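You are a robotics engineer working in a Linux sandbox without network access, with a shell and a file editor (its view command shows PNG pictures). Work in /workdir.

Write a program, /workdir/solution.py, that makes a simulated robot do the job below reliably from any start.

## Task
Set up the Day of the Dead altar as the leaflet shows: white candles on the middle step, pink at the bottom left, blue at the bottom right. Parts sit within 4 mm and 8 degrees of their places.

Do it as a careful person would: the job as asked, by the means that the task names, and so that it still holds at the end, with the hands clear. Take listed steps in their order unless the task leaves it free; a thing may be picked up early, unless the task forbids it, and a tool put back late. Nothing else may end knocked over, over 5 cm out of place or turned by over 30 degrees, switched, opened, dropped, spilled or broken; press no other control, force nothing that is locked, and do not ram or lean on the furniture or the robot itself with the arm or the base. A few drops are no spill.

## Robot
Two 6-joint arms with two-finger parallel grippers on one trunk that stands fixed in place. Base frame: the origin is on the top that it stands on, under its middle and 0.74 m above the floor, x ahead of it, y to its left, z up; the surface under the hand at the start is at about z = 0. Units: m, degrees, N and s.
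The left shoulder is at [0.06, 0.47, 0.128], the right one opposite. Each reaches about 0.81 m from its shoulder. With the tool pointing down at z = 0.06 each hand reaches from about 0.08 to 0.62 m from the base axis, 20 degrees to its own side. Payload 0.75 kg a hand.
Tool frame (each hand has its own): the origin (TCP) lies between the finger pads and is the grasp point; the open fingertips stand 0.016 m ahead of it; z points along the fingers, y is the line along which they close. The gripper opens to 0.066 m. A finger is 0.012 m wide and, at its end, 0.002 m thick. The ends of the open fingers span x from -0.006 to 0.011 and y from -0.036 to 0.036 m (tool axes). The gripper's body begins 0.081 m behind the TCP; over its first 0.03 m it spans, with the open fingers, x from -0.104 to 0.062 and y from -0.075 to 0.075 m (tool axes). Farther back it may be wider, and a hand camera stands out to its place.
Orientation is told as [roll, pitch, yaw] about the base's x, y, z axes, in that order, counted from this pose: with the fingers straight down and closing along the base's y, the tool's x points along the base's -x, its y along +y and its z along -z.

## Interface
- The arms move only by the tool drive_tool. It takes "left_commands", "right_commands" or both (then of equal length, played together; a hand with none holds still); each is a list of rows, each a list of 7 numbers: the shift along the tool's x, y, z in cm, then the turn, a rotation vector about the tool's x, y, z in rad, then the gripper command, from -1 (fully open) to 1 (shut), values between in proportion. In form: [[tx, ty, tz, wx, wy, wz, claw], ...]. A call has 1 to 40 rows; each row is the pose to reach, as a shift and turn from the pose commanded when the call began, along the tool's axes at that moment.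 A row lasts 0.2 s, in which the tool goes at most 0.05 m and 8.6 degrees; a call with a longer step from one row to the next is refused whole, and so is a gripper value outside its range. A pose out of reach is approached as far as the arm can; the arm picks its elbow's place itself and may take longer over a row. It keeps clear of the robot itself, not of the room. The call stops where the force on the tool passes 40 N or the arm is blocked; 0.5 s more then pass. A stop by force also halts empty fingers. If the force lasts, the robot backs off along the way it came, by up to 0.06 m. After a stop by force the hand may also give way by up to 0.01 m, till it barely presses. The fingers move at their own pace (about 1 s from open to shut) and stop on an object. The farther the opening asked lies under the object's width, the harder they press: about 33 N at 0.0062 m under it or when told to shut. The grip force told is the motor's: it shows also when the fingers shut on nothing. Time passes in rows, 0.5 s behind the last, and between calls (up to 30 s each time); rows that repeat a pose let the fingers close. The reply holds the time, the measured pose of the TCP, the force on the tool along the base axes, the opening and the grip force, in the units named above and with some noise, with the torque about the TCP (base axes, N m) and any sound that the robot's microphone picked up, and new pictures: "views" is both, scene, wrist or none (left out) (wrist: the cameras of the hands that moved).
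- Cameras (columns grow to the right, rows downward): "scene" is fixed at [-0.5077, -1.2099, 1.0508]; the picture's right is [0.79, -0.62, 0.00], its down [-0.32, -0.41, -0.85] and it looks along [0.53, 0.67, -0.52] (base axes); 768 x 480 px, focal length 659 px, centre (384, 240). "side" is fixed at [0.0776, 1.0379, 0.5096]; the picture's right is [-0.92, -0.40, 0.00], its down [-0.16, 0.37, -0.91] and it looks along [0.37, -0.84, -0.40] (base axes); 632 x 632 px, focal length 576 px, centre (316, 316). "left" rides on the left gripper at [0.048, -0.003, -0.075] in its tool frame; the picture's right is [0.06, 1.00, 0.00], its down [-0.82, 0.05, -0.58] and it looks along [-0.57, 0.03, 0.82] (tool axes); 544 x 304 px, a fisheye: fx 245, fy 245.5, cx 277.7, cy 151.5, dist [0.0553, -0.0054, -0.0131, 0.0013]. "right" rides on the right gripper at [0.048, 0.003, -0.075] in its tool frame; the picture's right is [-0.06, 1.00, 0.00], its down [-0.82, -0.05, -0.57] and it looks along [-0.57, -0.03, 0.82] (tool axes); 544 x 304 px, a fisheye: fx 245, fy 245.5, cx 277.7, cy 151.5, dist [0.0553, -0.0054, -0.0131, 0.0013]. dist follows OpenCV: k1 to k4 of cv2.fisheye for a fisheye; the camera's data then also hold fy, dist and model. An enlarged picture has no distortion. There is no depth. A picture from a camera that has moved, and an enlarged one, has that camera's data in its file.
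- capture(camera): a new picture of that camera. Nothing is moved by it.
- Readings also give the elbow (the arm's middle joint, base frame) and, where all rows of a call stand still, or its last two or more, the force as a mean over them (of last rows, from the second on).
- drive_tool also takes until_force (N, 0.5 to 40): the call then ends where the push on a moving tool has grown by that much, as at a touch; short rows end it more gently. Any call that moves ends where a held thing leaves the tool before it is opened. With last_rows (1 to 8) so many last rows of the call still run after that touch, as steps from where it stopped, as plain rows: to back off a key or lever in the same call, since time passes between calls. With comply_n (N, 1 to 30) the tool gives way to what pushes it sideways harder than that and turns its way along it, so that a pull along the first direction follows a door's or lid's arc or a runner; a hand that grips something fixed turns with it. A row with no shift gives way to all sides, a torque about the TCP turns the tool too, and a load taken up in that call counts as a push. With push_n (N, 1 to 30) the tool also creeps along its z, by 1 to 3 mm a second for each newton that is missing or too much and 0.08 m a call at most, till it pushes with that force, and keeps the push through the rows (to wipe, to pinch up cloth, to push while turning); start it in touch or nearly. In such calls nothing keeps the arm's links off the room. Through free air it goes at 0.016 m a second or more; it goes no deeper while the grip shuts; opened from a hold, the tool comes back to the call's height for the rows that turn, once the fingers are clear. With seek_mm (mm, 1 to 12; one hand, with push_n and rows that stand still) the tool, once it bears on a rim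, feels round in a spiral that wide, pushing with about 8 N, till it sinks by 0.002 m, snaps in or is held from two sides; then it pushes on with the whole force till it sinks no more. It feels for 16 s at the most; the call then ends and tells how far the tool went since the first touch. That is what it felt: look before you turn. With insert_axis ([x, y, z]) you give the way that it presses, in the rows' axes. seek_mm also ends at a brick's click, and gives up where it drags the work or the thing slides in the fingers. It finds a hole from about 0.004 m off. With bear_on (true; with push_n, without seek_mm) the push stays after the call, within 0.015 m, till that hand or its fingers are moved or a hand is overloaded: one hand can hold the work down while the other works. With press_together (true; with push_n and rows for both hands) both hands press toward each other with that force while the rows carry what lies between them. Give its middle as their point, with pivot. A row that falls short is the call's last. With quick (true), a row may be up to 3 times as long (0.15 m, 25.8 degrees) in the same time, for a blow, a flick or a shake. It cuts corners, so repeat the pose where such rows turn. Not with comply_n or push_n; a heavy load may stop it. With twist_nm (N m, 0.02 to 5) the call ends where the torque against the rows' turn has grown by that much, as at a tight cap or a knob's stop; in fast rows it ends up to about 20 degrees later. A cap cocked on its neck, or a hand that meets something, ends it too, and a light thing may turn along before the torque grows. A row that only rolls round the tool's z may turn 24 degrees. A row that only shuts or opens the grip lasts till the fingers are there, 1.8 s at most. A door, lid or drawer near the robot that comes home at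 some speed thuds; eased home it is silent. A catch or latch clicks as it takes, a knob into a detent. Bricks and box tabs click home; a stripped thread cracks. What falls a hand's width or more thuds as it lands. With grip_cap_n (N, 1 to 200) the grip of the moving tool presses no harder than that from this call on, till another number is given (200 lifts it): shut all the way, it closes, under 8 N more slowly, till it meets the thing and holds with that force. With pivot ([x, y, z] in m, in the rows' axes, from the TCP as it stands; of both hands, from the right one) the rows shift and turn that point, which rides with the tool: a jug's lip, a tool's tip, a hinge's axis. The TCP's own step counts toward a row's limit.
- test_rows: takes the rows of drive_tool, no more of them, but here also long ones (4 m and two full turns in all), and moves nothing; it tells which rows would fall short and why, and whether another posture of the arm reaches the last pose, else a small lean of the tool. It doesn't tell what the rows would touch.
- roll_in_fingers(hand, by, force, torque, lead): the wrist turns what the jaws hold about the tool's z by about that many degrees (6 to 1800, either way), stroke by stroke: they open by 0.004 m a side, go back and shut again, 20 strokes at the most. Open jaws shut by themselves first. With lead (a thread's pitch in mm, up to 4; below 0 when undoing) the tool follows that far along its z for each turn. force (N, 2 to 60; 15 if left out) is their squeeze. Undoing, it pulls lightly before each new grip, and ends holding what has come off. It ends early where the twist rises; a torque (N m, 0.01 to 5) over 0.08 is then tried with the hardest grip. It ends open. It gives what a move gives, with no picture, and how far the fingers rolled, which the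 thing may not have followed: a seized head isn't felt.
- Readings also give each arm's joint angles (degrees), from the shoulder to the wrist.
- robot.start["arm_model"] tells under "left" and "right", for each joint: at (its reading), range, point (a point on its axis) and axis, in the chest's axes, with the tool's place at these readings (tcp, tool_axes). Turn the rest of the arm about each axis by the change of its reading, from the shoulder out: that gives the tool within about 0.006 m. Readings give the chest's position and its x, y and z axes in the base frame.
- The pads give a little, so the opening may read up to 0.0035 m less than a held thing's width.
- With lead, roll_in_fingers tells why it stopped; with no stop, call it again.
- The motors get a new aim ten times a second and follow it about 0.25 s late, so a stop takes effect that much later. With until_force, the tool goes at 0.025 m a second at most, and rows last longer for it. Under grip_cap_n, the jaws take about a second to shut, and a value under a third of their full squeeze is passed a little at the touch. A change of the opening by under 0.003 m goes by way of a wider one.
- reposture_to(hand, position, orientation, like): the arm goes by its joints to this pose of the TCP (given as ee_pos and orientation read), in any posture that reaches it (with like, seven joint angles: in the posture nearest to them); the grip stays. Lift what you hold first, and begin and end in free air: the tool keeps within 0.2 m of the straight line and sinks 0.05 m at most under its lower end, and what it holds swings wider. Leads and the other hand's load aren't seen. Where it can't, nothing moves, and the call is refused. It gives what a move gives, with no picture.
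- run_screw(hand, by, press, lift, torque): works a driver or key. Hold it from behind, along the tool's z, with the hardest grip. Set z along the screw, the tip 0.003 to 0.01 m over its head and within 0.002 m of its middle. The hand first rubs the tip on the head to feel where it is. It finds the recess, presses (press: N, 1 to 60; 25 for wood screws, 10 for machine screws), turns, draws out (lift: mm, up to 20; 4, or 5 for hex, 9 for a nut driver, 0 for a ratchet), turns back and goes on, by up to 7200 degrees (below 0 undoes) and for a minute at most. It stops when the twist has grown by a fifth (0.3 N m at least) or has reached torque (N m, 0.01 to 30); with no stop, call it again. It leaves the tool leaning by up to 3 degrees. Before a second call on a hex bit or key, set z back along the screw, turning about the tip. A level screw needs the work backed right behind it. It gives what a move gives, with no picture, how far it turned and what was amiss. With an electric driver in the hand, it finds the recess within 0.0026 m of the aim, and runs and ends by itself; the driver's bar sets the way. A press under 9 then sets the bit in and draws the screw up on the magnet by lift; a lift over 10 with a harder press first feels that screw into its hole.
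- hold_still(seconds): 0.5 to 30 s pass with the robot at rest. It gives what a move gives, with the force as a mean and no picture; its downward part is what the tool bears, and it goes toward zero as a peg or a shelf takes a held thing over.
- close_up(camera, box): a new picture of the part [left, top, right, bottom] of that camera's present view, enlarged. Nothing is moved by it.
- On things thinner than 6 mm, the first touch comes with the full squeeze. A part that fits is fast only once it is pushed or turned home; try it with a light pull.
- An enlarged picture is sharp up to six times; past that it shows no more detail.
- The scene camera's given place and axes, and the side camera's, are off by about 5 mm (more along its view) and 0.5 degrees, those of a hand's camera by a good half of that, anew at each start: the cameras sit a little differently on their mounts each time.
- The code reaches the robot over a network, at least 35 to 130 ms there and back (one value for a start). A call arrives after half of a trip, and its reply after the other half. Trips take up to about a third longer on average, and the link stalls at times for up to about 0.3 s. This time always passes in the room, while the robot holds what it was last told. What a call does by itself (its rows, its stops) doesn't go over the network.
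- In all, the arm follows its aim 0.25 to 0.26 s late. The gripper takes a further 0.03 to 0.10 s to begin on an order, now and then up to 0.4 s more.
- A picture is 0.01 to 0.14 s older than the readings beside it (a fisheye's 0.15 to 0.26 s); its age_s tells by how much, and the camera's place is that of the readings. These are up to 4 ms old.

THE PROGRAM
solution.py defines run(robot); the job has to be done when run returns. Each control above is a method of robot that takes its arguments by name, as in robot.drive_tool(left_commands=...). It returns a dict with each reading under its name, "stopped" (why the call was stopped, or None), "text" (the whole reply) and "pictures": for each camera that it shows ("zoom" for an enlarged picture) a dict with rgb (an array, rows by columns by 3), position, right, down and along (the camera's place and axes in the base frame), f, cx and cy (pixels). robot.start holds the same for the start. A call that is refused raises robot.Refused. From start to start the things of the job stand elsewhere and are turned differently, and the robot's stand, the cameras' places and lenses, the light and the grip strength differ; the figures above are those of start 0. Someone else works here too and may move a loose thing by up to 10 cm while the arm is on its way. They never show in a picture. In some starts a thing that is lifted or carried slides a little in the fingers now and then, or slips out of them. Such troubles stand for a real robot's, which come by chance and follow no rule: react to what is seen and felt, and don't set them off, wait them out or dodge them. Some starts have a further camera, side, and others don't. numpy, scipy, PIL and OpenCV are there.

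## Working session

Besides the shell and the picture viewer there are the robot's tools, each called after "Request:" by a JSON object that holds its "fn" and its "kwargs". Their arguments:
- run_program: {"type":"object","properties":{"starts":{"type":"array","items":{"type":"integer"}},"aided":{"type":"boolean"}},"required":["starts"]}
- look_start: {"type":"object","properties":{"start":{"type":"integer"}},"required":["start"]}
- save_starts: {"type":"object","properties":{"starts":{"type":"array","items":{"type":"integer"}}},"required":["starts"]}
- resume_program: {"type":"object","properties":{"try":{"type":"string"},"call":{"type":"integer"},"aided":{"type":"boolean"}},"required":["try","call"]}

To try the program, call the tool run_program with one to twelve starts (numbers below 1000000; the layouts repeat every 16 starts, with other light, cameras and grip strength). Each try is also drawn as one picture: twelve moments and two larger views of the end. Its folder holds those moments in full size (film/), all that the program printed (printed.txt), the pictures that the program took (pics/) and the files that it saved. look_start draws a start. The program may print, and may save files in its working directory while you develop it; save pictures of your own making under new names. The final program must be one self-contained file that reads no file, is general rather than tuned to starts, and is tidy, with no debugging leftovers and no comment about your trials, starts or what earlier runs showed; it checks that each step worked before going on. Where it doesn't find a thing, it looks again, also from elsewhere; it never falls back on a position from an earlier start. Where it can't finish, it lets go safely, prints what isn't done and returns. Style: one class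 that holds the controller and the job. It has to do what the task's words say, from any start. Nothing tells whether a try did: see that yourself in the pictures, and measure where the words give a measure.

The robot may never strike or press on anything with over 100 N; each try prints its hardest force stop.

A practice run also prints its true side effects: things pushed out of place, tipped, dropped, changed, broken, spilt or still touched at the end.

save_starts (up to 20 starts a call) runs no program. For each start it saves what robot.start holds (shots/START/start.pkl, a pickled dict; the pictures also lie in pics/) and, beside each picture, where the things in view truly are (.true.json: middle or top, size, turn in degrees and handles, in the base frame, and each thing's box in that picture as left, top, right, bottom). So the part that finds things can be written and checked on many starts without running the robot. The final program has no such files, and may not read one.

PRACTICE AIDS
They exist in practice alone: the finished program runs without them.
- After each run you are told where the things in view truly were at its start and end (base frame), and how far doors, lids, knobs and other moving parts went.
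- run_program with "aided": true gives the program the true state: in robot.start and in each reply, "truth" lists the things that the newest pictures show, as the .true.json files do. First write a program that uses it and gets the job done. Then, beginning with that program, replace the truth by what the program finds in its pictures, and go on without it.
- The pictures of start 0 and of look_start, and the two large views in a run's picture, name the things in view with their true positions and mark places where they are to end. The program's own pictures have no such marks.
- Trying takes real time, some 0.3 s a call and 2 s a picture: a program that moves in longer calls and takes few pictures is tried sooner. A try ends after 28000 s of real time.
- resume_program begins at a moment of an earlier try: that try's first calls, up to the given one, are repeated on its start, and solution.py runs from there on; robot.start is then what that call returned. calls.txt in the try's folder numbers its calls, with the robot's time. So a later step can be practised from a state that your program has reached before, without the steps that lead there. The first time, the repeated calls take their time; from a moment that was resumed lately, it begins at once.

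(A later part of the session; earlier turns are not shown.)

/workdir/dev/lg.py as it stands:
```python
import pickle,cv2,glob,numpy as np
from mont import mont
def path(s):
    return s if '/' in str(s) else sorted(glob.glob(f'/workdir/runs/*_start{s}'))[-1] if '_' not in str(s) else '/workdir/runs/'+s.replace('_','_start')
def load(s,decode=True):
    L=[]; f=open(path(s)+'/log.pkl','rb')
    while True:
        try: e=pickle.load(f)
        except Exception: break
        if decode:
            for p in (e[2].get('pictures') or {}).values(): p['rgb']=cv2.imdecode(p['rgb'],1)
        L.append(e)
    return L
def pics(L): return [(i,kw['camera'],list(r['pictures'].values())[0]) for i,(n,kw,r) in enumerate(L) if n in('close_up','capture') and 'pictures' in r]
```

View /tmp/a.png

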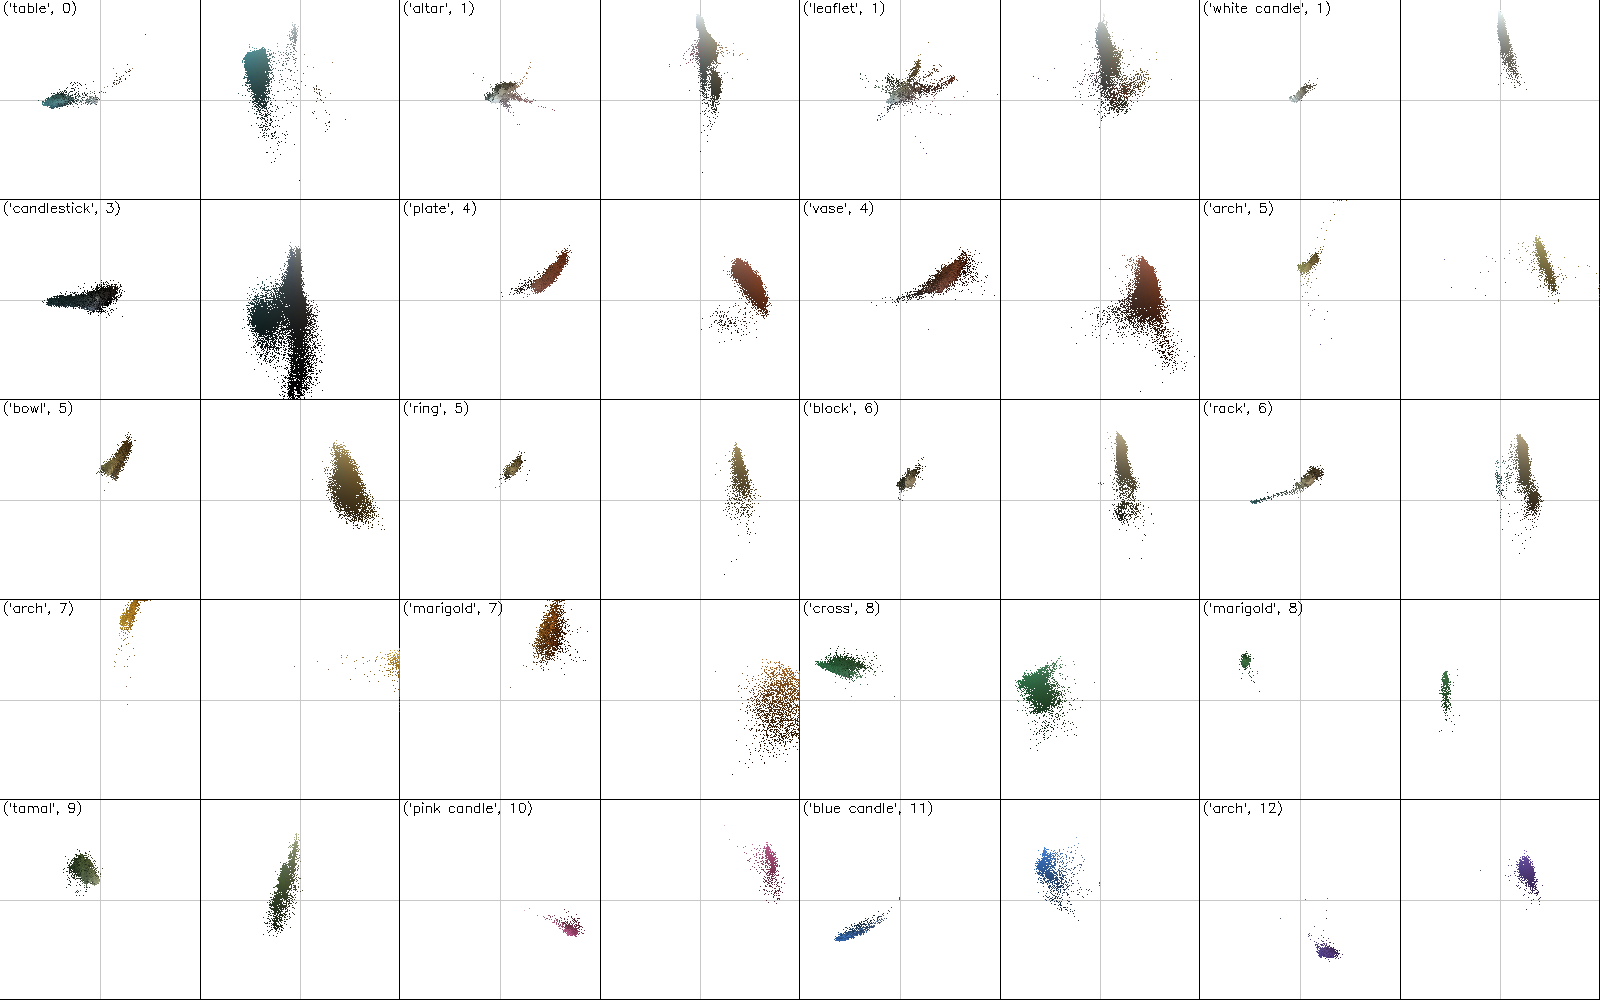

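```bash
cd /workdir/dev; wc -l src/*.py x1.py tail.py fake.py lg.py dv.py t*.py; cat src/p1_geometry.py
```

```text
  256 src/p1_geometry.py
  255 src/p2_vision.py
  198 src/p3_motion.py
  199 src/p4_seeing.py
   36 x1.py
   37 tail.py
   20 fake.py
   14 lg.py
   62 dv.py
    8 t0.py
   25 t1.py
    5 t2.py
   15 t3.py
   15 t4.py
    6 t5.py
   37 tail.py
    7 truth.py
 1195 total
"""Sets up the Day of the Dead altar with two arms. Lengths are in millimetres."""
from types import SimpleNamespace as Record

import cv2
import numpy as np
from numpy.linalg import inv, norm
from scipy.optimize import least_squares
from scipy.sparse.csgraph import dijkstra
from scipy.spatial import ConvexHull, cKDTree
from scipy.spatial.transform import Rotation

# ------------------------------------------------------------------ poses

DEG = np.pi / 180
DOWN = np.diag([-1., 1, -1, 1])
UP = np.array([0., 0, 1])


def shift(x=0., y=0., z=0.):
    """Translations as 4 x 4 matrices."""
    offset = np.stack(np.broadcast_arrays(x, y, z), -1)
    pose = np.tile(np.eye(4), offset.shape[:-1] + (1, 1))
    pose[..., :3, 3] = offset
    return pose


def turn(axis, angle):
    """Rotations about the axis "x", "y" or "z" as 4 x 4 matrices."""
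    i, j = {"x": (1, 2), "y": (2, 0), "z": (0, 1)}[axis]
    pose = np.tile(np.eye(4), np.shape(angle) + (1, 1))
    pose[..., i, i] = pose[..., j, j] = np.cos(angle)
    pose[..., j, i] = np.sin(angle)
    pose[..., i, j] = -pose[..., j, i]
    return pose


def twist(step):
    """Poses from shifts and rotation vectors."""
    pose = shift(*step.T[:3])
    pose[..., :3, :3] = Rotation.from_rotvec(step[..., 3:]).as_matrix()
    return pose


def untwist(pose):
    """Shifts and rotation vectors from poses."""
    return np.hstack([pose[..., :3, 3], Rotation.from_matrix(pose[..., :3, :3]).as_rotvec()])


def apply(pose, points):
    """Points carried by a pose, or by each of many poses."""
    offset = pose[..., None, :3, 3] if np.ndim(points) > 1 else pose[..., :3, 3]
    return points @ np.swapaxes(pose[..., :3, :3], -1, -2) + offset


def unit(vectors):
    return vectors / (norm(vectors, axis=-1, keepdims=True) + 1e-12)


def dot(a, b):
    return np.einsum("...i,...i", a, b)


def combos(*axes):
    """Every combination of the given values, as one flat array per axis."""
    return [values.ravel() for values in np.meshgrid(*axes, indexing="ij")]


def around(count):
    return np.arange(count) * 2 * np.pi / count


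# ------------------------------------------------------------------ shapes

def solid(points, colour, hollow=False):
    """A convex piece with its face planes, samples of its edges and points on its skin."""
    points = np.asarray(points, float)
    hull = ConvexHull(points)
    normals, corners = hull.equations[:, :3], points[hull.simplices]
    centre = (points.min(0) + points.max(0)) / 2
    radius = norm(points - centre, axis=1).max()
    face, slot = np.nonzero((hull.neighbors > np.arange(len(normals))[:, None])
                            & (dot(normals[:, None], normals[hull.neighbors]) < .99999))
    start, end = corners[face, (slot + 1) % 3], corners[face, (slot + 2) % 3]
    counts = np.ceil(norm(end - start, axis=1) / np.clip(radius / 25, 2.5, 8)).astype(int)
    edges = np.stack([start, (end - start) / counts[:, None], normals[face],
                      normals[hull.neighbors[face, slot]]], 1).repeat(counts, 0)
    edges[:, 0] += edges[:, 1] * np.concatenate([np.arange(n) + .5 for n in counts])[:, None]
    area = norm(np.cross(corners[:, 1] - corners[:, 0], corners[:, 2] - corners[:, 0]), axis=1) / 2
    area *= ~(hollow & (normals[:, 2] > .999))
    random = np.random.default_rng(0)
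    drawn = random.choice(len(area), int(area.sum() / np.clip(radius / 8, 5, 25)), p=area / area.sum())
    skin = np.einsum("ij,ijk->ik", random.dirichlet([1, 1, 1], len(drawn)), corners[drawn])
    return Record(planes=np.unique(hull.equations.round(5), axis=0), corners=points[hull.vertices],
                  edges=edges, skin=skin, centre=centre, radius=radius, colour=colour, volume=hull.volume)


def shape(*pieces, marks=()):
    """A rigid shape made of convex pieces."""
    corners = np.vstack([piece.corners for piece in pieces])
    centre = (corners.min(0) + corners.max(0)) / 2
    return Record(pieces=pieces, corners=corners, centre=centre, radius=norm(corners - centre, axis=1).max(),
                  centres=np.array([piece.centre for piece in pieces]),
                  radii=np.array([piece.radius for piece in pieces]),
                  edges=np.vstack([piece.edges for piece in (*pieces, *marks)]),
                  colours=np.concatenate([[piece.colour] * len(piece.edges) for piece in (*pieces, *marks)]),
                  skin=np.vstack([piece.skin for piece in pieces]))


def mark(corners, colour):
    """The rim of a hollow in a level face, as edges that show from anywhere above it."""
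    steps = (np.roll(corners, -1, 0) - corners).repeat(2, 0) / 2
    points = corners.repeat(2, 0) + steps * np.resize([.6, 1.4], len(steps))[:, None]
    outward = np.cross(unit(steps), UP) / 4
    return Record(edges=np.stack([points, steps, outward + UP, outward - UP], 1), colour=colour)


def box(xs, ys, zs):
    return np.stack(combos(xs, ys, zs), 1)


def lathe(*profile, sides=36):
    """The corners of a body turned about z from (radius, height) pairs."""
    grow = 1 + (np.pi / sides) ** 2 / 4
    return apply(turn("z", around(sides)), np.array([(r * grow, 0, z) for r, z in profile])).reshape(-1, 3)


def ball(centre, radius):
    slopes = np.linspace(-75, 75, 6) * DEG
    return lathe(*zip(radius * np.cos(slopes), radius * np.sin(slopes)), sides=12) + centre


def hoop(radius, half_width, half_height, angles):
    """The corners of each stretch of a tube that is bent about z."""
    section = np.c_[radius + half_width * np.cos(around(12)), np.zeros(12), half_height * np.sin(around(12))]
    sections = apply(turn("z", angles), section)
    return [np.vstack(pair) for pair in zip(sections, sections[1:])]


def beads(start, end, count):
    """A row of spheres, each as x, y, z and radius."""
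    return np.linspace(start, end, count)


TABLE, WHITE, BEIGE, BLACK, CLAY, STRAW, WOOD, ORANGE, GREEN, OLIVE, PINK, BLUE, PURPLE = range(13)

STEPS = ((0, 100, 31), (100, 190, 63), (190, 275, 95))  # front, back and height of each step
SEATS = {  # the hollows in the altar: x, y and z of the one on the left or in the middle, and its radius
    "arch": (260, 120, 95, 5.6), "vase": (222, 70, 95, 20.3), "middle": (145, 95, 63, 22.5),
    "ring": (145, 0, 63, 33.5), "bottom": (50, 135, 31, 22.5), "plate": (50, 0, 31, 28.4)}
SLOT = np.array([230, 0, 95])
RIMS = [mark(lathe((radius, z), sides=int(radius / 3) + 8) + (x, side, 0), BLACK if name == "arch" else BEIGE)
        for name, (x, y, z, radius) in SEATS.items() for side in {y, -y}]
RIMS.append(mark(SLOT + np.array([(1, 1, 0), (-1, 1, 0), (-1, -1, 0), (1, -1, 0)]) * (6.3, 8.3, 0), BLACK))
BOW = shift(z=96) @ turn("z", 90 * DEG) @ turn("x", 90 * DEG)
SHEET = turn("y", 30 * DEG)
SHAPES = {
    "altar": shape(*[solid(box((front, back), (-170, 170), (0, top)), WHITE) for front, back, top in STEPS], marks=RIMS),
    "block": shape(solid(box((-60, 60), (-100, 100), (0, 32)), WOOD)),
    "rack": shape(solid(box((-25, 25), (-140, 140), (0, 40)), WOOD)),
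    "leaflet": shape(solid(apply(SHEET, box((0, 3), (-210, 210), (3, 300))), WHITE)),
    "arch": shape(*[solid(lathe((5, 0), (5, 96), sides=16) + (0, y, 0), STRAW) for y in (-120, 120)],
                  *[solid(apply(BOW, stretch), STRAW) for stretch in hoop(120, 5, 5, np.linspace(0, np.pi, 13))],
                  *[solid(ball(apply(BOW @ turn("z", angle * DEG), [120, 0, 0]), 11), ORANGE if angle % 2 else PURPLE)
                    for angle in (15, 30, 45, 60, 120, 135, 150, 165)]),
    "cross": shape(solid(box((-6, 6), (-8, 8), (0, 155)), GREEN), solid(box((-6, 6), (-40, 40), (111, 127)), GREEN)),
    "vase": shape(solid(lathe((18.5, 0), (20.5, 9), (22.5, 24.5), (19, 38), (12, 47)), CLAY),
                  solid(lathe((12, 47), (15, 58)), CLAY)),
    "marigold": shape(solid(lathe((4.5, 0), (4.5, 84), sides=16), GREEN),
                      solid(lathe((7, 82), (19, 92), (19, 98), (12, 106), (3, 108), sides=16), ORANGE)),
    "ring": shape(*[solid(stretch + (0, 0, 7.5), STRAW)
                    for stretch in hoop(26, 5.7, 7.2, np.linspace(0, 2 * np.pi, 21))]),
    "bowl": shape(solid(lathe((12, 0), (16, 2), (32.5, 16), (38, 30), (39, 42)), STRAW, hollow=True)),
    "candlestick": shape(solid(lathe((21, 0), (21, 4), (10, 12)), BLACK), solid(lathe((10, 12), (10, 18)), BLACK),
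                         solid(lathe((10, 18), (14.6, 22), (15.4, 44)), BLACK)),
    **{name: shape(solid(lathe((9, 0), (9, 79), (3, 86), sides=24), colour))
       for name, colour in (("white candle", WHITE), ("pink candle", PINK), ("blue candle", BLUE))},
    "plate": shape(solid(lathe((27, 0), (27, 5)), CLAY), solid(lathe((27, 5), (44, 20)), CLAY, hollow=True)),
    "tamal": shape(solid(np.vstack([box((-16, 16), (-25, 25), (5, 19)), box((-11, 11), (-23, 23), (0, 24))]), OLIVE)),
}
ROUND = ("vase", "marigold", "ring", "bowl", "candlestick", "white candle", "pink candle", "blue candle", "plate")
TOPPLING = ("arch", "cross", "vase", "candlestick", "white candle", "pink candle", "blue candle")
HOLES = {"arch": ("rack", [(0, 0)]), "cross": ("block", [(40, 0)]),
         "candle": ("block", [(-35, y) for y in (-75, -25, 25, 75)])}


def lying(form):
    """The pose in which a shape lies on its side, centred over the origin."""
    poses = turn("y", np.arange(60, 121) * DEG) @ shift(*-form.centre)
    heights = -apply(poses, form.corners)[..., 2].min(1)
    dips = np.flatnonzero((heights[1:-1] <= heights[:-2]) & (heights[1:-1] <= heights[2:])) + 1
    best = dips[heights[dips].argmin()]
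    return shift(z=heights[best]) @ poses[best]


# ------------------------------------------------------------------ the arms

UPPER_ARM, FOREARM, HAND = np.hypot(300, 60), 300, 199.7
BEND = np.arctan2(60, 300)
JOINT_LOW = np.array([-120, -75, 22, -150, 14, -163]) * DEG
JOINT_HIGH = np.array([120, 66, 165, 150, 121, 163]) * DEG
FRICTION = np.array([.12, .75, .38, .14, .17, .14]) * DEG  # by how much each joint trails its command
OPEN = 66

FINGER_BEADS = np.vstack([beads((2, 1.5, 14.5, 1.5), (1, 4, 4, 3.5), 4), beads((1, 5.5, -1, 4), (0, 15, -35, 9), 5),
                          beads((-3, 1.5, 14.5, 1.5), (-16, 12, -48, 8), 8),
                          beads((8, 1.5, 14.5, 1.5), (22, 12, -48, 8), 8), [(0, 15, -62, 17)]])
LINK_BEADS = (  # spheres that fill the upper arm, the forearm and the hand
    [beads((0, 0, 130, 42), (0, 0, 290, 42), 4)],
    [beads((0, 0, 0, 50), (0, 0, 200, 36), 6), beads((0, 0, 235, 38), (0, 0, 300, 42), 3)],
    [beads((0, -62, -86, 19), (0, 62, -86, 19), 8), beads((-22, -25, -88, 17), (-22, 25, -88, 17), 3),
     beads((22, -25, -88, 17), (22, 25, -88, 17), 3), beads((35, 0, -95, 18), (52, 0, -83, 15), 2),
     beads((-92, 0, -115, 29), (-12, 0, -115, 29), 5), beads((0, 0, -145, 38), (0, 0, -190, 42), 2)])
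LINKS = [shape(*[solid(np.vstack([ball(bead[:3], bead[3]) for bead in row[[0, -1]]]), BLACK) for row in rows])
         for rows in LINK_BEADS]
FINGER = np.vstack([box((-3, 7), (0, 2), [16]), box((-8, 11), (1.3, 9), [0]), box((-18, 19), (4, 23), [-30]),
                    box((-24, 30), (5, 26), [-48]), box((-18, 20), (7, 26), [-73])])
FINGERS = {side: shape(solid(FINGER * (1, side, 1), BLACK)) for side in (1, -1)}
PEDESTAL = shape(solid(lathe((105, -128), (105, -112), sides=12), BLACK),
                 solid(lathe((75, -112), (72, -45), (55, 30), sides=12), BLACK),
                 solid(box((-200, -60), (-50, 50), (-128, -50)), BLACK))
MAST = shape(solid(lathe((45, 0), (45, 50), (25, 80), sides=12), BLACK),
             solid(np.vstack([ball((-10, 0, 80), 26), ball((-170, 0, 580), 32)]), BLACK),
             solid(ball((-135, 0, 670), 85), BLACK))


def frames(joints):
    """Poses of the upper arm, the forearm and the tool, seen from the shoulder."""
    waist, shoulder, elbow, roll, wrist, spin = np.moveaxis(joints, -1, 0)
    upper = turn("z", waist) @ turn("y", shoulder)
    fore = upper @ shift(60, 0, 300) @ turn("y", elbow)
    return upper, fore, fore @ shift(z=FOREARM) @ turn("z", roll) @ turn("y", wrist) @ turn("z", spin) @ shift(z=HAND)


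def forward(joints):
    return frames(joints)[2]


def inverse(tool):
    """Joint angles for tool poses seen from the shoulder; beyond reach the elbow comes out straight."""
    x, y, z = np.moveaxis(tool[..., :3, 3] - HAND * tool[..., :3, 2], -1, 0)
    bend = np.arccos(np.clip((x * x + y * y + z * z - UPPER_ARM ** 2 - FOREARM ** 2) / (2 * UPPER_ARM * FOREARM), -1, 1))
    lean = np.arctan2(np.hypot(x, y), z) - np.arctan2(FOREARM * np.sin(bend), UPPER_ARM + FOREARM * np.cos(bend))
    waist = np.arctan2(y, x)
    wrist = turn("y", -lean - bend) @ turn("z", -waist) @ tool
    return np.stack([waist, lean - BEND, bend + BEND, np.arctan2(wrist[..., 1, 2], wrist[..., 0, 2]),
                     np.arccos(np.clip(wrist[..., 2, 2], -1, 1)), np.arctan2(wrist[..., 2, 1], -wrist[..., 2, 0])], -1)


def sag(joints):
    """How far the arm's weight pulls each joint beyond its command."""
    upper, fore = np.sin(joints[..., 1] + BEND), np.sin(joints[..., 1] + joints[..., 2])
    angles = np.zeros_like(joints)
    angles[..., 1], angles[..., 2] = .7 * upper + .55 * fore, .6 * fore
    return angles * DEG
```

```bash
cd /workdir/dev; cat src/p2_vision.py
```

```text
# ------------------------------------------------------------------ pictures

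GAZE = 13 * DEG  # angle between the fingers and the middle of a hand camera's free view
WIDE, NEAR = (.18, 0, .84, .5), (.28, 0, .74, .5)  # parts of a hand camera's picture
TONES = np.array([[1 / 3, 1, 0], [1 / 3, -1, 1], [1 / 3, 0, -1]])  # log colour to lightness, redness and yellowness
PALETTE = (  # colour, its mean tones beside the altar's white, and their spreads
    (TABLE, -.76, -.47, -.02, .17, .06, .04), (WHITE, -.08, 0, .01, .15, .04, .04), (BEIGE, -.25, -.02, .12, .15, .04, .04),
    (BLACK, -1.66, -.12, 0, .4, .13, .06), (WOOD, -.46, .04, .24, .2, .04, .04), (GREEN, -1.16, -.61, .44, .25, .1, .08),
    (PINK, -.69, .67, -.36, .2, .1, .08), (BLUE, -.84, -.54, -.42, .2, .1, .08), (CLAY, -1.05, .45, .3, .28, .08, .08),
    (ORANGE, -.95, .3, .9, .35, .12, .2), (PURPLE, -.9, .2, -.68, .25, .1, .1), (STRAW, -.85, .08, .4, .35, .06, .08),
    (OLIVE, -1.3, -.2, .35, .25, .07, .1))
LEVELS = np.arange(-3.2, .4, .045)


def colour_table():
    """For every quantised log colour, the chance that it shows each colour of the palette."""
    tones = (box(LEVELS, LEVELS, LEVELS) @ TONES).astype("f4")
    table = np.zeros((PURPLE + 1, len(tones)), "f4")
    for colour, *numbers in PALETTE:
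        error = (tones - np.float32(numbers[:3])) / np.float32(numbers[3:])
        table[colour] += (1 + dot(error, error) / 8) ** -5.5 / np.prod(numbers[3:])
    return table / (table.sum(0) + 1)


SHARES = colour_table()


def thing(kind, pose, form=None):
    return Record(kind=kind, pose=pose, shape=form or SHAPES[kind], placed=False)


def middle(item):
    return apply(item.pose, item.shape.centre)


def project(view, points):
    """Pixel places and depths of points."""
    local = apply(inv(view.pose), points)
    return local[..., :2] / np.maximum(local[..., 2:], 1) * view.focal + view.centre, local[..., 2]


def rays(view, pixels):
    return unit(np.c_[(pixels - view.centre) / view.focal, np.ones(len(pixels))]) @ view.pose[:3, :3].T


def floor_spots(view, directions):
    """Where a view's rays meet the plane of the table top."""
    return view.pose[:3, 3] + directions * view.pose[2, 3] / np.maximum(-directions[:, 2:], .01)


def framed(view, pixels, border=0):
    return ((pixels >= border) & (pixels <= np.subtract(view.rgb.shape[1::-1], border + 1))).all(-1)


def sample(image, pixels):
    return cv2.remap(image, np.clip(pixels, -9, 9999).astype("f4"), None, cv2.INTER_LINEAR,
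                     borderMode=cv2.BORDER_REPLICATE)


def lattice(view, step):
    height, width = view.rgb.shape[:2]
    return np.stack(np.meshgrid(np.arange(0, width, step), np.arange(0, height, step)), -1) + (step - 1) / 2


def log_colour(rgb):
    return np.log(rgb + np.float32(10))


def share(view, rgb, colour):
    """The chance that pixel values of a view show a colour."""
    level = np.clip((log_colour(rgb) - view.white - LEVELS[0]) / (LEVELS[1] - LEVELS[0]) + .5, 0, len(LEVELS) - 1)
    return SHARES[colour, level.astype(int) @ len(LEVELS) ** np.array([2, 1, 0])]


def cast(things, eye, directions):
    """Distance along each ray to the first thing that it meets, and that thing's colour."""
    depth, colour = np.full(len(directions), np.inf), np.full(len(directions), TABLE)
    for item in things:
        origin, local = apply(inv(item.pose), eye), directions @ item.pose[:3, :3]
        offsets = item.shape.centres - origin
        close = dot(offsets, offsets) - np.maximum(local @ offsets.T, 0) ** 2 < item.shape.radii ** 2
        for index in np.flatnonzero(close.any(0)):
            piece, rows = item.shape.pieces[index], np.flatnonzero(close[:, index])
            rate = local[rows] @ piece.planes[:, :3].T + 1e-12
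            reach = -(piece.planes[:, :3] @ origin + piece.planes[:, 3]) / rate
            enter = np.where(rate < 0, reach, -np.inf).max(1)
            hit = (enter > 0) & (enter < np.minimum(np.where(rate > 0, reach, np.inf).min(1), depth[rows]))
            depth[rows[hit]], colour[rows[hit]] = enter[hit], piece.colour
    return depth, colour


def ground(things, places):
    """The height of the highest of things over places on the table."""
    eye = UP * 1e6
    directions = unit(np.c_[places, np.zeros(len(places))] - eye)
    return np.maximum(eye[2] + cast(things, eye, directions)[0] * directions[:, 2], 0)


def depth_map(view, things):
    """A coarse map of the distances to the robot and to things."""
    pixels = lattice(view, 8)
    directions, maps = rays(view, pixels.reshape(-1, 2)), []
    for key, group in [("robot", view.robot)] + [(item.pose.tobytes(), [item]) for item in things]:
        if key not in view.depths:
            depth = np.minimum(cast(group, view.pose[:3, 3], directions)[0], 9999).reshape(pixels.shape[:2]).astype("f4")
            view.depths[key] = cv2.erode(depth, None) if key == "robot" else depth
        maps.append(view.depths[key])
    return np.min(maps, 0)


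def contour(view, item, limit):
    """A thing's contour from a view's place: points, directions along and out of it, and colours, in its own frame."""
    eye, edges = apply(inv(item.pose), view.pose[:3, 3]), item.shape.edges
    sight = eye - edges[:, 0]
    chosen = np.flatnonzero(dot(edges[:, 2], sight) * dot(edges[:, 3], sight) < 0)
    chosen = chosen[::len(chosen) // limit + 1]
    edges, colours, sight = edges[chosen], item.shape.colours[chosen], sight[chosen]
    outward = unit(np.cross(edges[:, 1], sight))
    outward *= np.sign(dot(outward, edges[:, 2] + edges[:, 3]))[:, None]
    gap = np.maximum(2.5 * norm(sight, axis=1, keepdims=True) / view.focal, 1)
    free = cast([item], view.pose[:3, 3], unit(outward * gap - sight) @ item.pose[:3, :3].T)[1] != colours
    return edges[free, 0], unit(edges[free, 1]), (outward * gap)[free], colours[free]


def outline(view, item, others):
    """The part of a thing's contour that a view shows: its own points, pixels, outward normals and colours."""
    points, along, outward, colours = contour(view, item, 700)
    eye, placed = view.pose[:3, 3], apply(item.pose, np.stack([points, points + along / 9, points + outward, points - outward]))
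    pixels, depth = project(view, placed)
    normals = unit((pixels[1] - pixels[0])[:, ::-1] * (1, -1))
    normals *= np.sign(dot(normals, pixels[2] - pixels[0]))[:, None]
    shown = framed(view, pixels[0], 4) & (depth[0] > 15)
    hiding, behind = cast(others + view.robot, eye, unit(placed[2:, shown].reshape(-1, 3) - eye))
    shown[shown] = ((hiding.reshape(2, -1).min(0) > norm(placed[0, shown] - eye, axis=1) - .5)
                    & (behind[:shown.sum()] != colours[shown]))
    return points[shown], pixels[0, shown], normals[shown], colours[shown]


def search(views, item, poses, blur):
    """The one of many poses near a thing's own at which its contour best follows the views' blurred colours."""
    scores = np.zeros(len(poses))
    for view in views:
        points, _, outward, colours = contour(view, item, 160)
        width = blur * view.focal / norm(middle(item) - view.pose[:3, 3])
        for colour in set(colours):
            image = cv2.GaussianBlur(share(view, view.rgb, colour), (0, 0), width * .7)
            inner, outer = [project(view, apply(poses, (points + side * blur * unit(outward))[colours == colour]))[0]
                            for side in (-1, 1)]
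            scores += ((sample(image, inner) - sample(image, outer)) * framed(view, outer)).sum(1)
    return poses[scores.argmax()]


def scatter(item, reach, step, yaws):
    """Poses of a thing shifted over the table and turned about its middle."""
    x, y, yaw = combos(*[np.arange(-reach, reach + 1, step)] * 2, np.array(yaws) * DEG)
    pivot = shift(*middle(item))
    return shift(x, y) @ pivot @ turn("z", yaw) @ inv(pivot) @ item.pose


def match(view, item, others, reach):
    """Seeks the picture's edges within reach of a thing's outline. Each one found is a plane through the camera."""
    points, pixels, normals, colours = outline(view, item, others)
    if len(points) < 8:
        return None
    grain = np.median(project(view, apply(item.pose, points))[1]) / view.focal
    stride = max(.5, reach / grain / 40)
    steps = np.arange(-8 - int(max(reach / grain, 2) / stride), 1) * stride
    steps = np.r_[steps, -steps[-2::-1]]
    spots, aside = pixels[:, None] + normals[:, None] * steps[:, None], normals[:, None, ::-1] * (1, -1)
    rgb = np.mean([sample(view.rgb, spots + aside * side) for side in (-1, 0, 1)], 0)
    own = share(view, rgb, colours[:, None])
    own = (own[:, :-3] + own[:, 3:]) / 2
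    slope = norm(rgb[:, 8:-4] + rgb[:, 7:-5] - rgb[:, 5:-7] - rgb[:, 4:-8], axis=2)
    before, peak, after = slope[:, :-2], slope[:, 1:-1], slope[:, 2:]
    score = ((peak >= before) & (peak > after)) * peak / (peak + 25) * (own[:, :-11] - .8 * own[:, 11:])
    rows, best = np.arange(len(points)), (score * np.exp(-(steps[7:-7] / steps[-1]) ** 2)).argmax(1)
    before, peak, after = before[rows, best], peak[rows, best], after[rows, best]
    offset = steps[7:-7][best] + stride / 2 * (before - after) / np.minimum(before - 2 * peak + after, -1e-6)
    found = score[rows, best] > .1
    edge, aside = (pixels + normals * offset[:, None])[found], aside[found, 0]
    planes = unit(np.cross(rays(view, edge + aside), rays(view, edge)))
    return Record(points=points[found], planes=planes, levels=planes @ view.pose[:3, 3], sought=len(points),
                  noise=np.full(found.sum(), np.hypot(.4 * grain, .25)),
                  weight=np.full(found.sum(), 1 / (3 + len(points) / 60)))


def fit(views, item, others, spread, reaches=(6, 3, 1.5)):
    """Moves a thing onto its outline in the views, by about spread (shifts and degrees) at the most.

    Returns the share of the outline that the pictures bear out, and the covariance of the pose.
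    """
    stiffness = np.diag((np.multiply(spread, (1, 1, 1, DEG, DEG, DEG))) ** -2)
    start, step = item.pose, np.zeros(6)
    pivot = shift(*start[:3, 3])
    for reach in reaches:
        matches = [found for found in (match(view, item, others, reach) for view in views) if found]
        if not matches:
            return np.nan, inv(stiffness)
        points, planes, levels, noise, weight = [np.concatenate([getattr(found, name) for found in matches])
                                                 for name in ("points", "planes", "levels", "noise", "weight")]
        for scale in np.linspace(reach / 2, reach / 5, 5):
            placed = apply(item.pose, points)
            error = dot(placed, planes) - levels
            rates = np.c_[planes, np.cross(placed - item.pose[:3, 3], planes)]
            weighted = rates.T * weight / noise ** 2 / (1 + error ** 2 / (scale ** 2 + noise ** 2)) ** 2
            information = weighted @ rates + stiffness * (1 + scale ** 2)
            step -= np.linalg.solve(information, weighted @ error + stiffness @ step * (1 + scale ** 2))
            item.pose = pivot @ twist(step) @ inv(pivot) @ start
    return (np.abs(error) < .5 + 2 * noise).sum() / sum(found.sought for found in matches), inv(information)


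def votes(views, things, points, colours):
    """For each of colours, how much the views that can see a grid of points show that colour there."""
    tally, total = np.zeros((len(colours),) + points.shape[:2], "f4"), .1
    for view in views:
        pixels, ahead = project(view, points)
        offsets = points - view.pose[:3, 3]
        distance = np.sqrt(dot(offsets, offsets))
        nearest = cv2.remap(depth_map(view, things), np.float32((pixels - 3.5) / 8), None, cv2.INTER_NEAREST)
        seen = (ahead > 15) & (nearest > distance - 3)
        weight, rgb = seen * np.minimum(view.focal / distance, 1), sample(view.rgb, pixels)[seen]
        tally[:, seen] += weight[seen] * share(view, rgb, np.array(colours)[:, None])
        total += weight
    return np.float32(tally / total)


def sweep(views, form, rest, things, places, heights, yaws):
    """How well a shape that rests on a grid of places explains the views' colours, and at which yaw."""
    step = places[0, 1, 0] - places[0, 0, 0]
    corners = apply(rest, form.corners)
    half = int((norm(corners[:, :2], axis=1).max() + 15) / step)
    cells = np.stack(np.meshgrid(*[np.arange(-half, half + 1) * step] * 2), -1)
    scores, total = np.zeros((len(yaws),) + heights.shape, "f4"), 0
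    for level in corners[:, 2].max() * np.array([.25, .7]):
        local = apply(inv(rest), np.dstack([cells, np.full(cells.shape[:2], level)]))
        cuts = {}
        for piece in form.pieces:
            inside = (local @ piece.planes[:, :3].T + piece.planes[:, 3]).max(2) < step / 2 - 1.5
            if inside.any():
                cuts[piece.colour] = cuts.get(piece.colour, False) | inside
        for tally, inside in zip(votes(views, things, np.dstack([places, heights + level]), list(cuts)), cuts.values()):
            away = cv2.distanceTransform(np.uint8(~inside), cv2.DIST_L2, 3) * step
            band, weight = (away > 4) & (away < 10 + step), np.sqrt(inside.sum())
            kernel, total = weight * (inside / inside.sum() - band / band.sum()), total + weight
            for score, yaw in zip(scores, yaws):
                turned = cv2.warpAffine(kernel, cv2.getRotationMatrix2D((half, half), -yaw / DEG, 1), kernel.shape)
                score += cv2.filter2D(tally, -1, turned, borderType=cv2.BORDER_REPLICATE)
    return scores.max(0) / total, yaws[scores.argmax(0)]


def area(low, high, step):
    """A grid of places on the table."""
    return np.stack(np.meshgrid(np.arange(low[0], high[0], step), np.arange(low[1], high[1], step)), -1).astype(float)
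```

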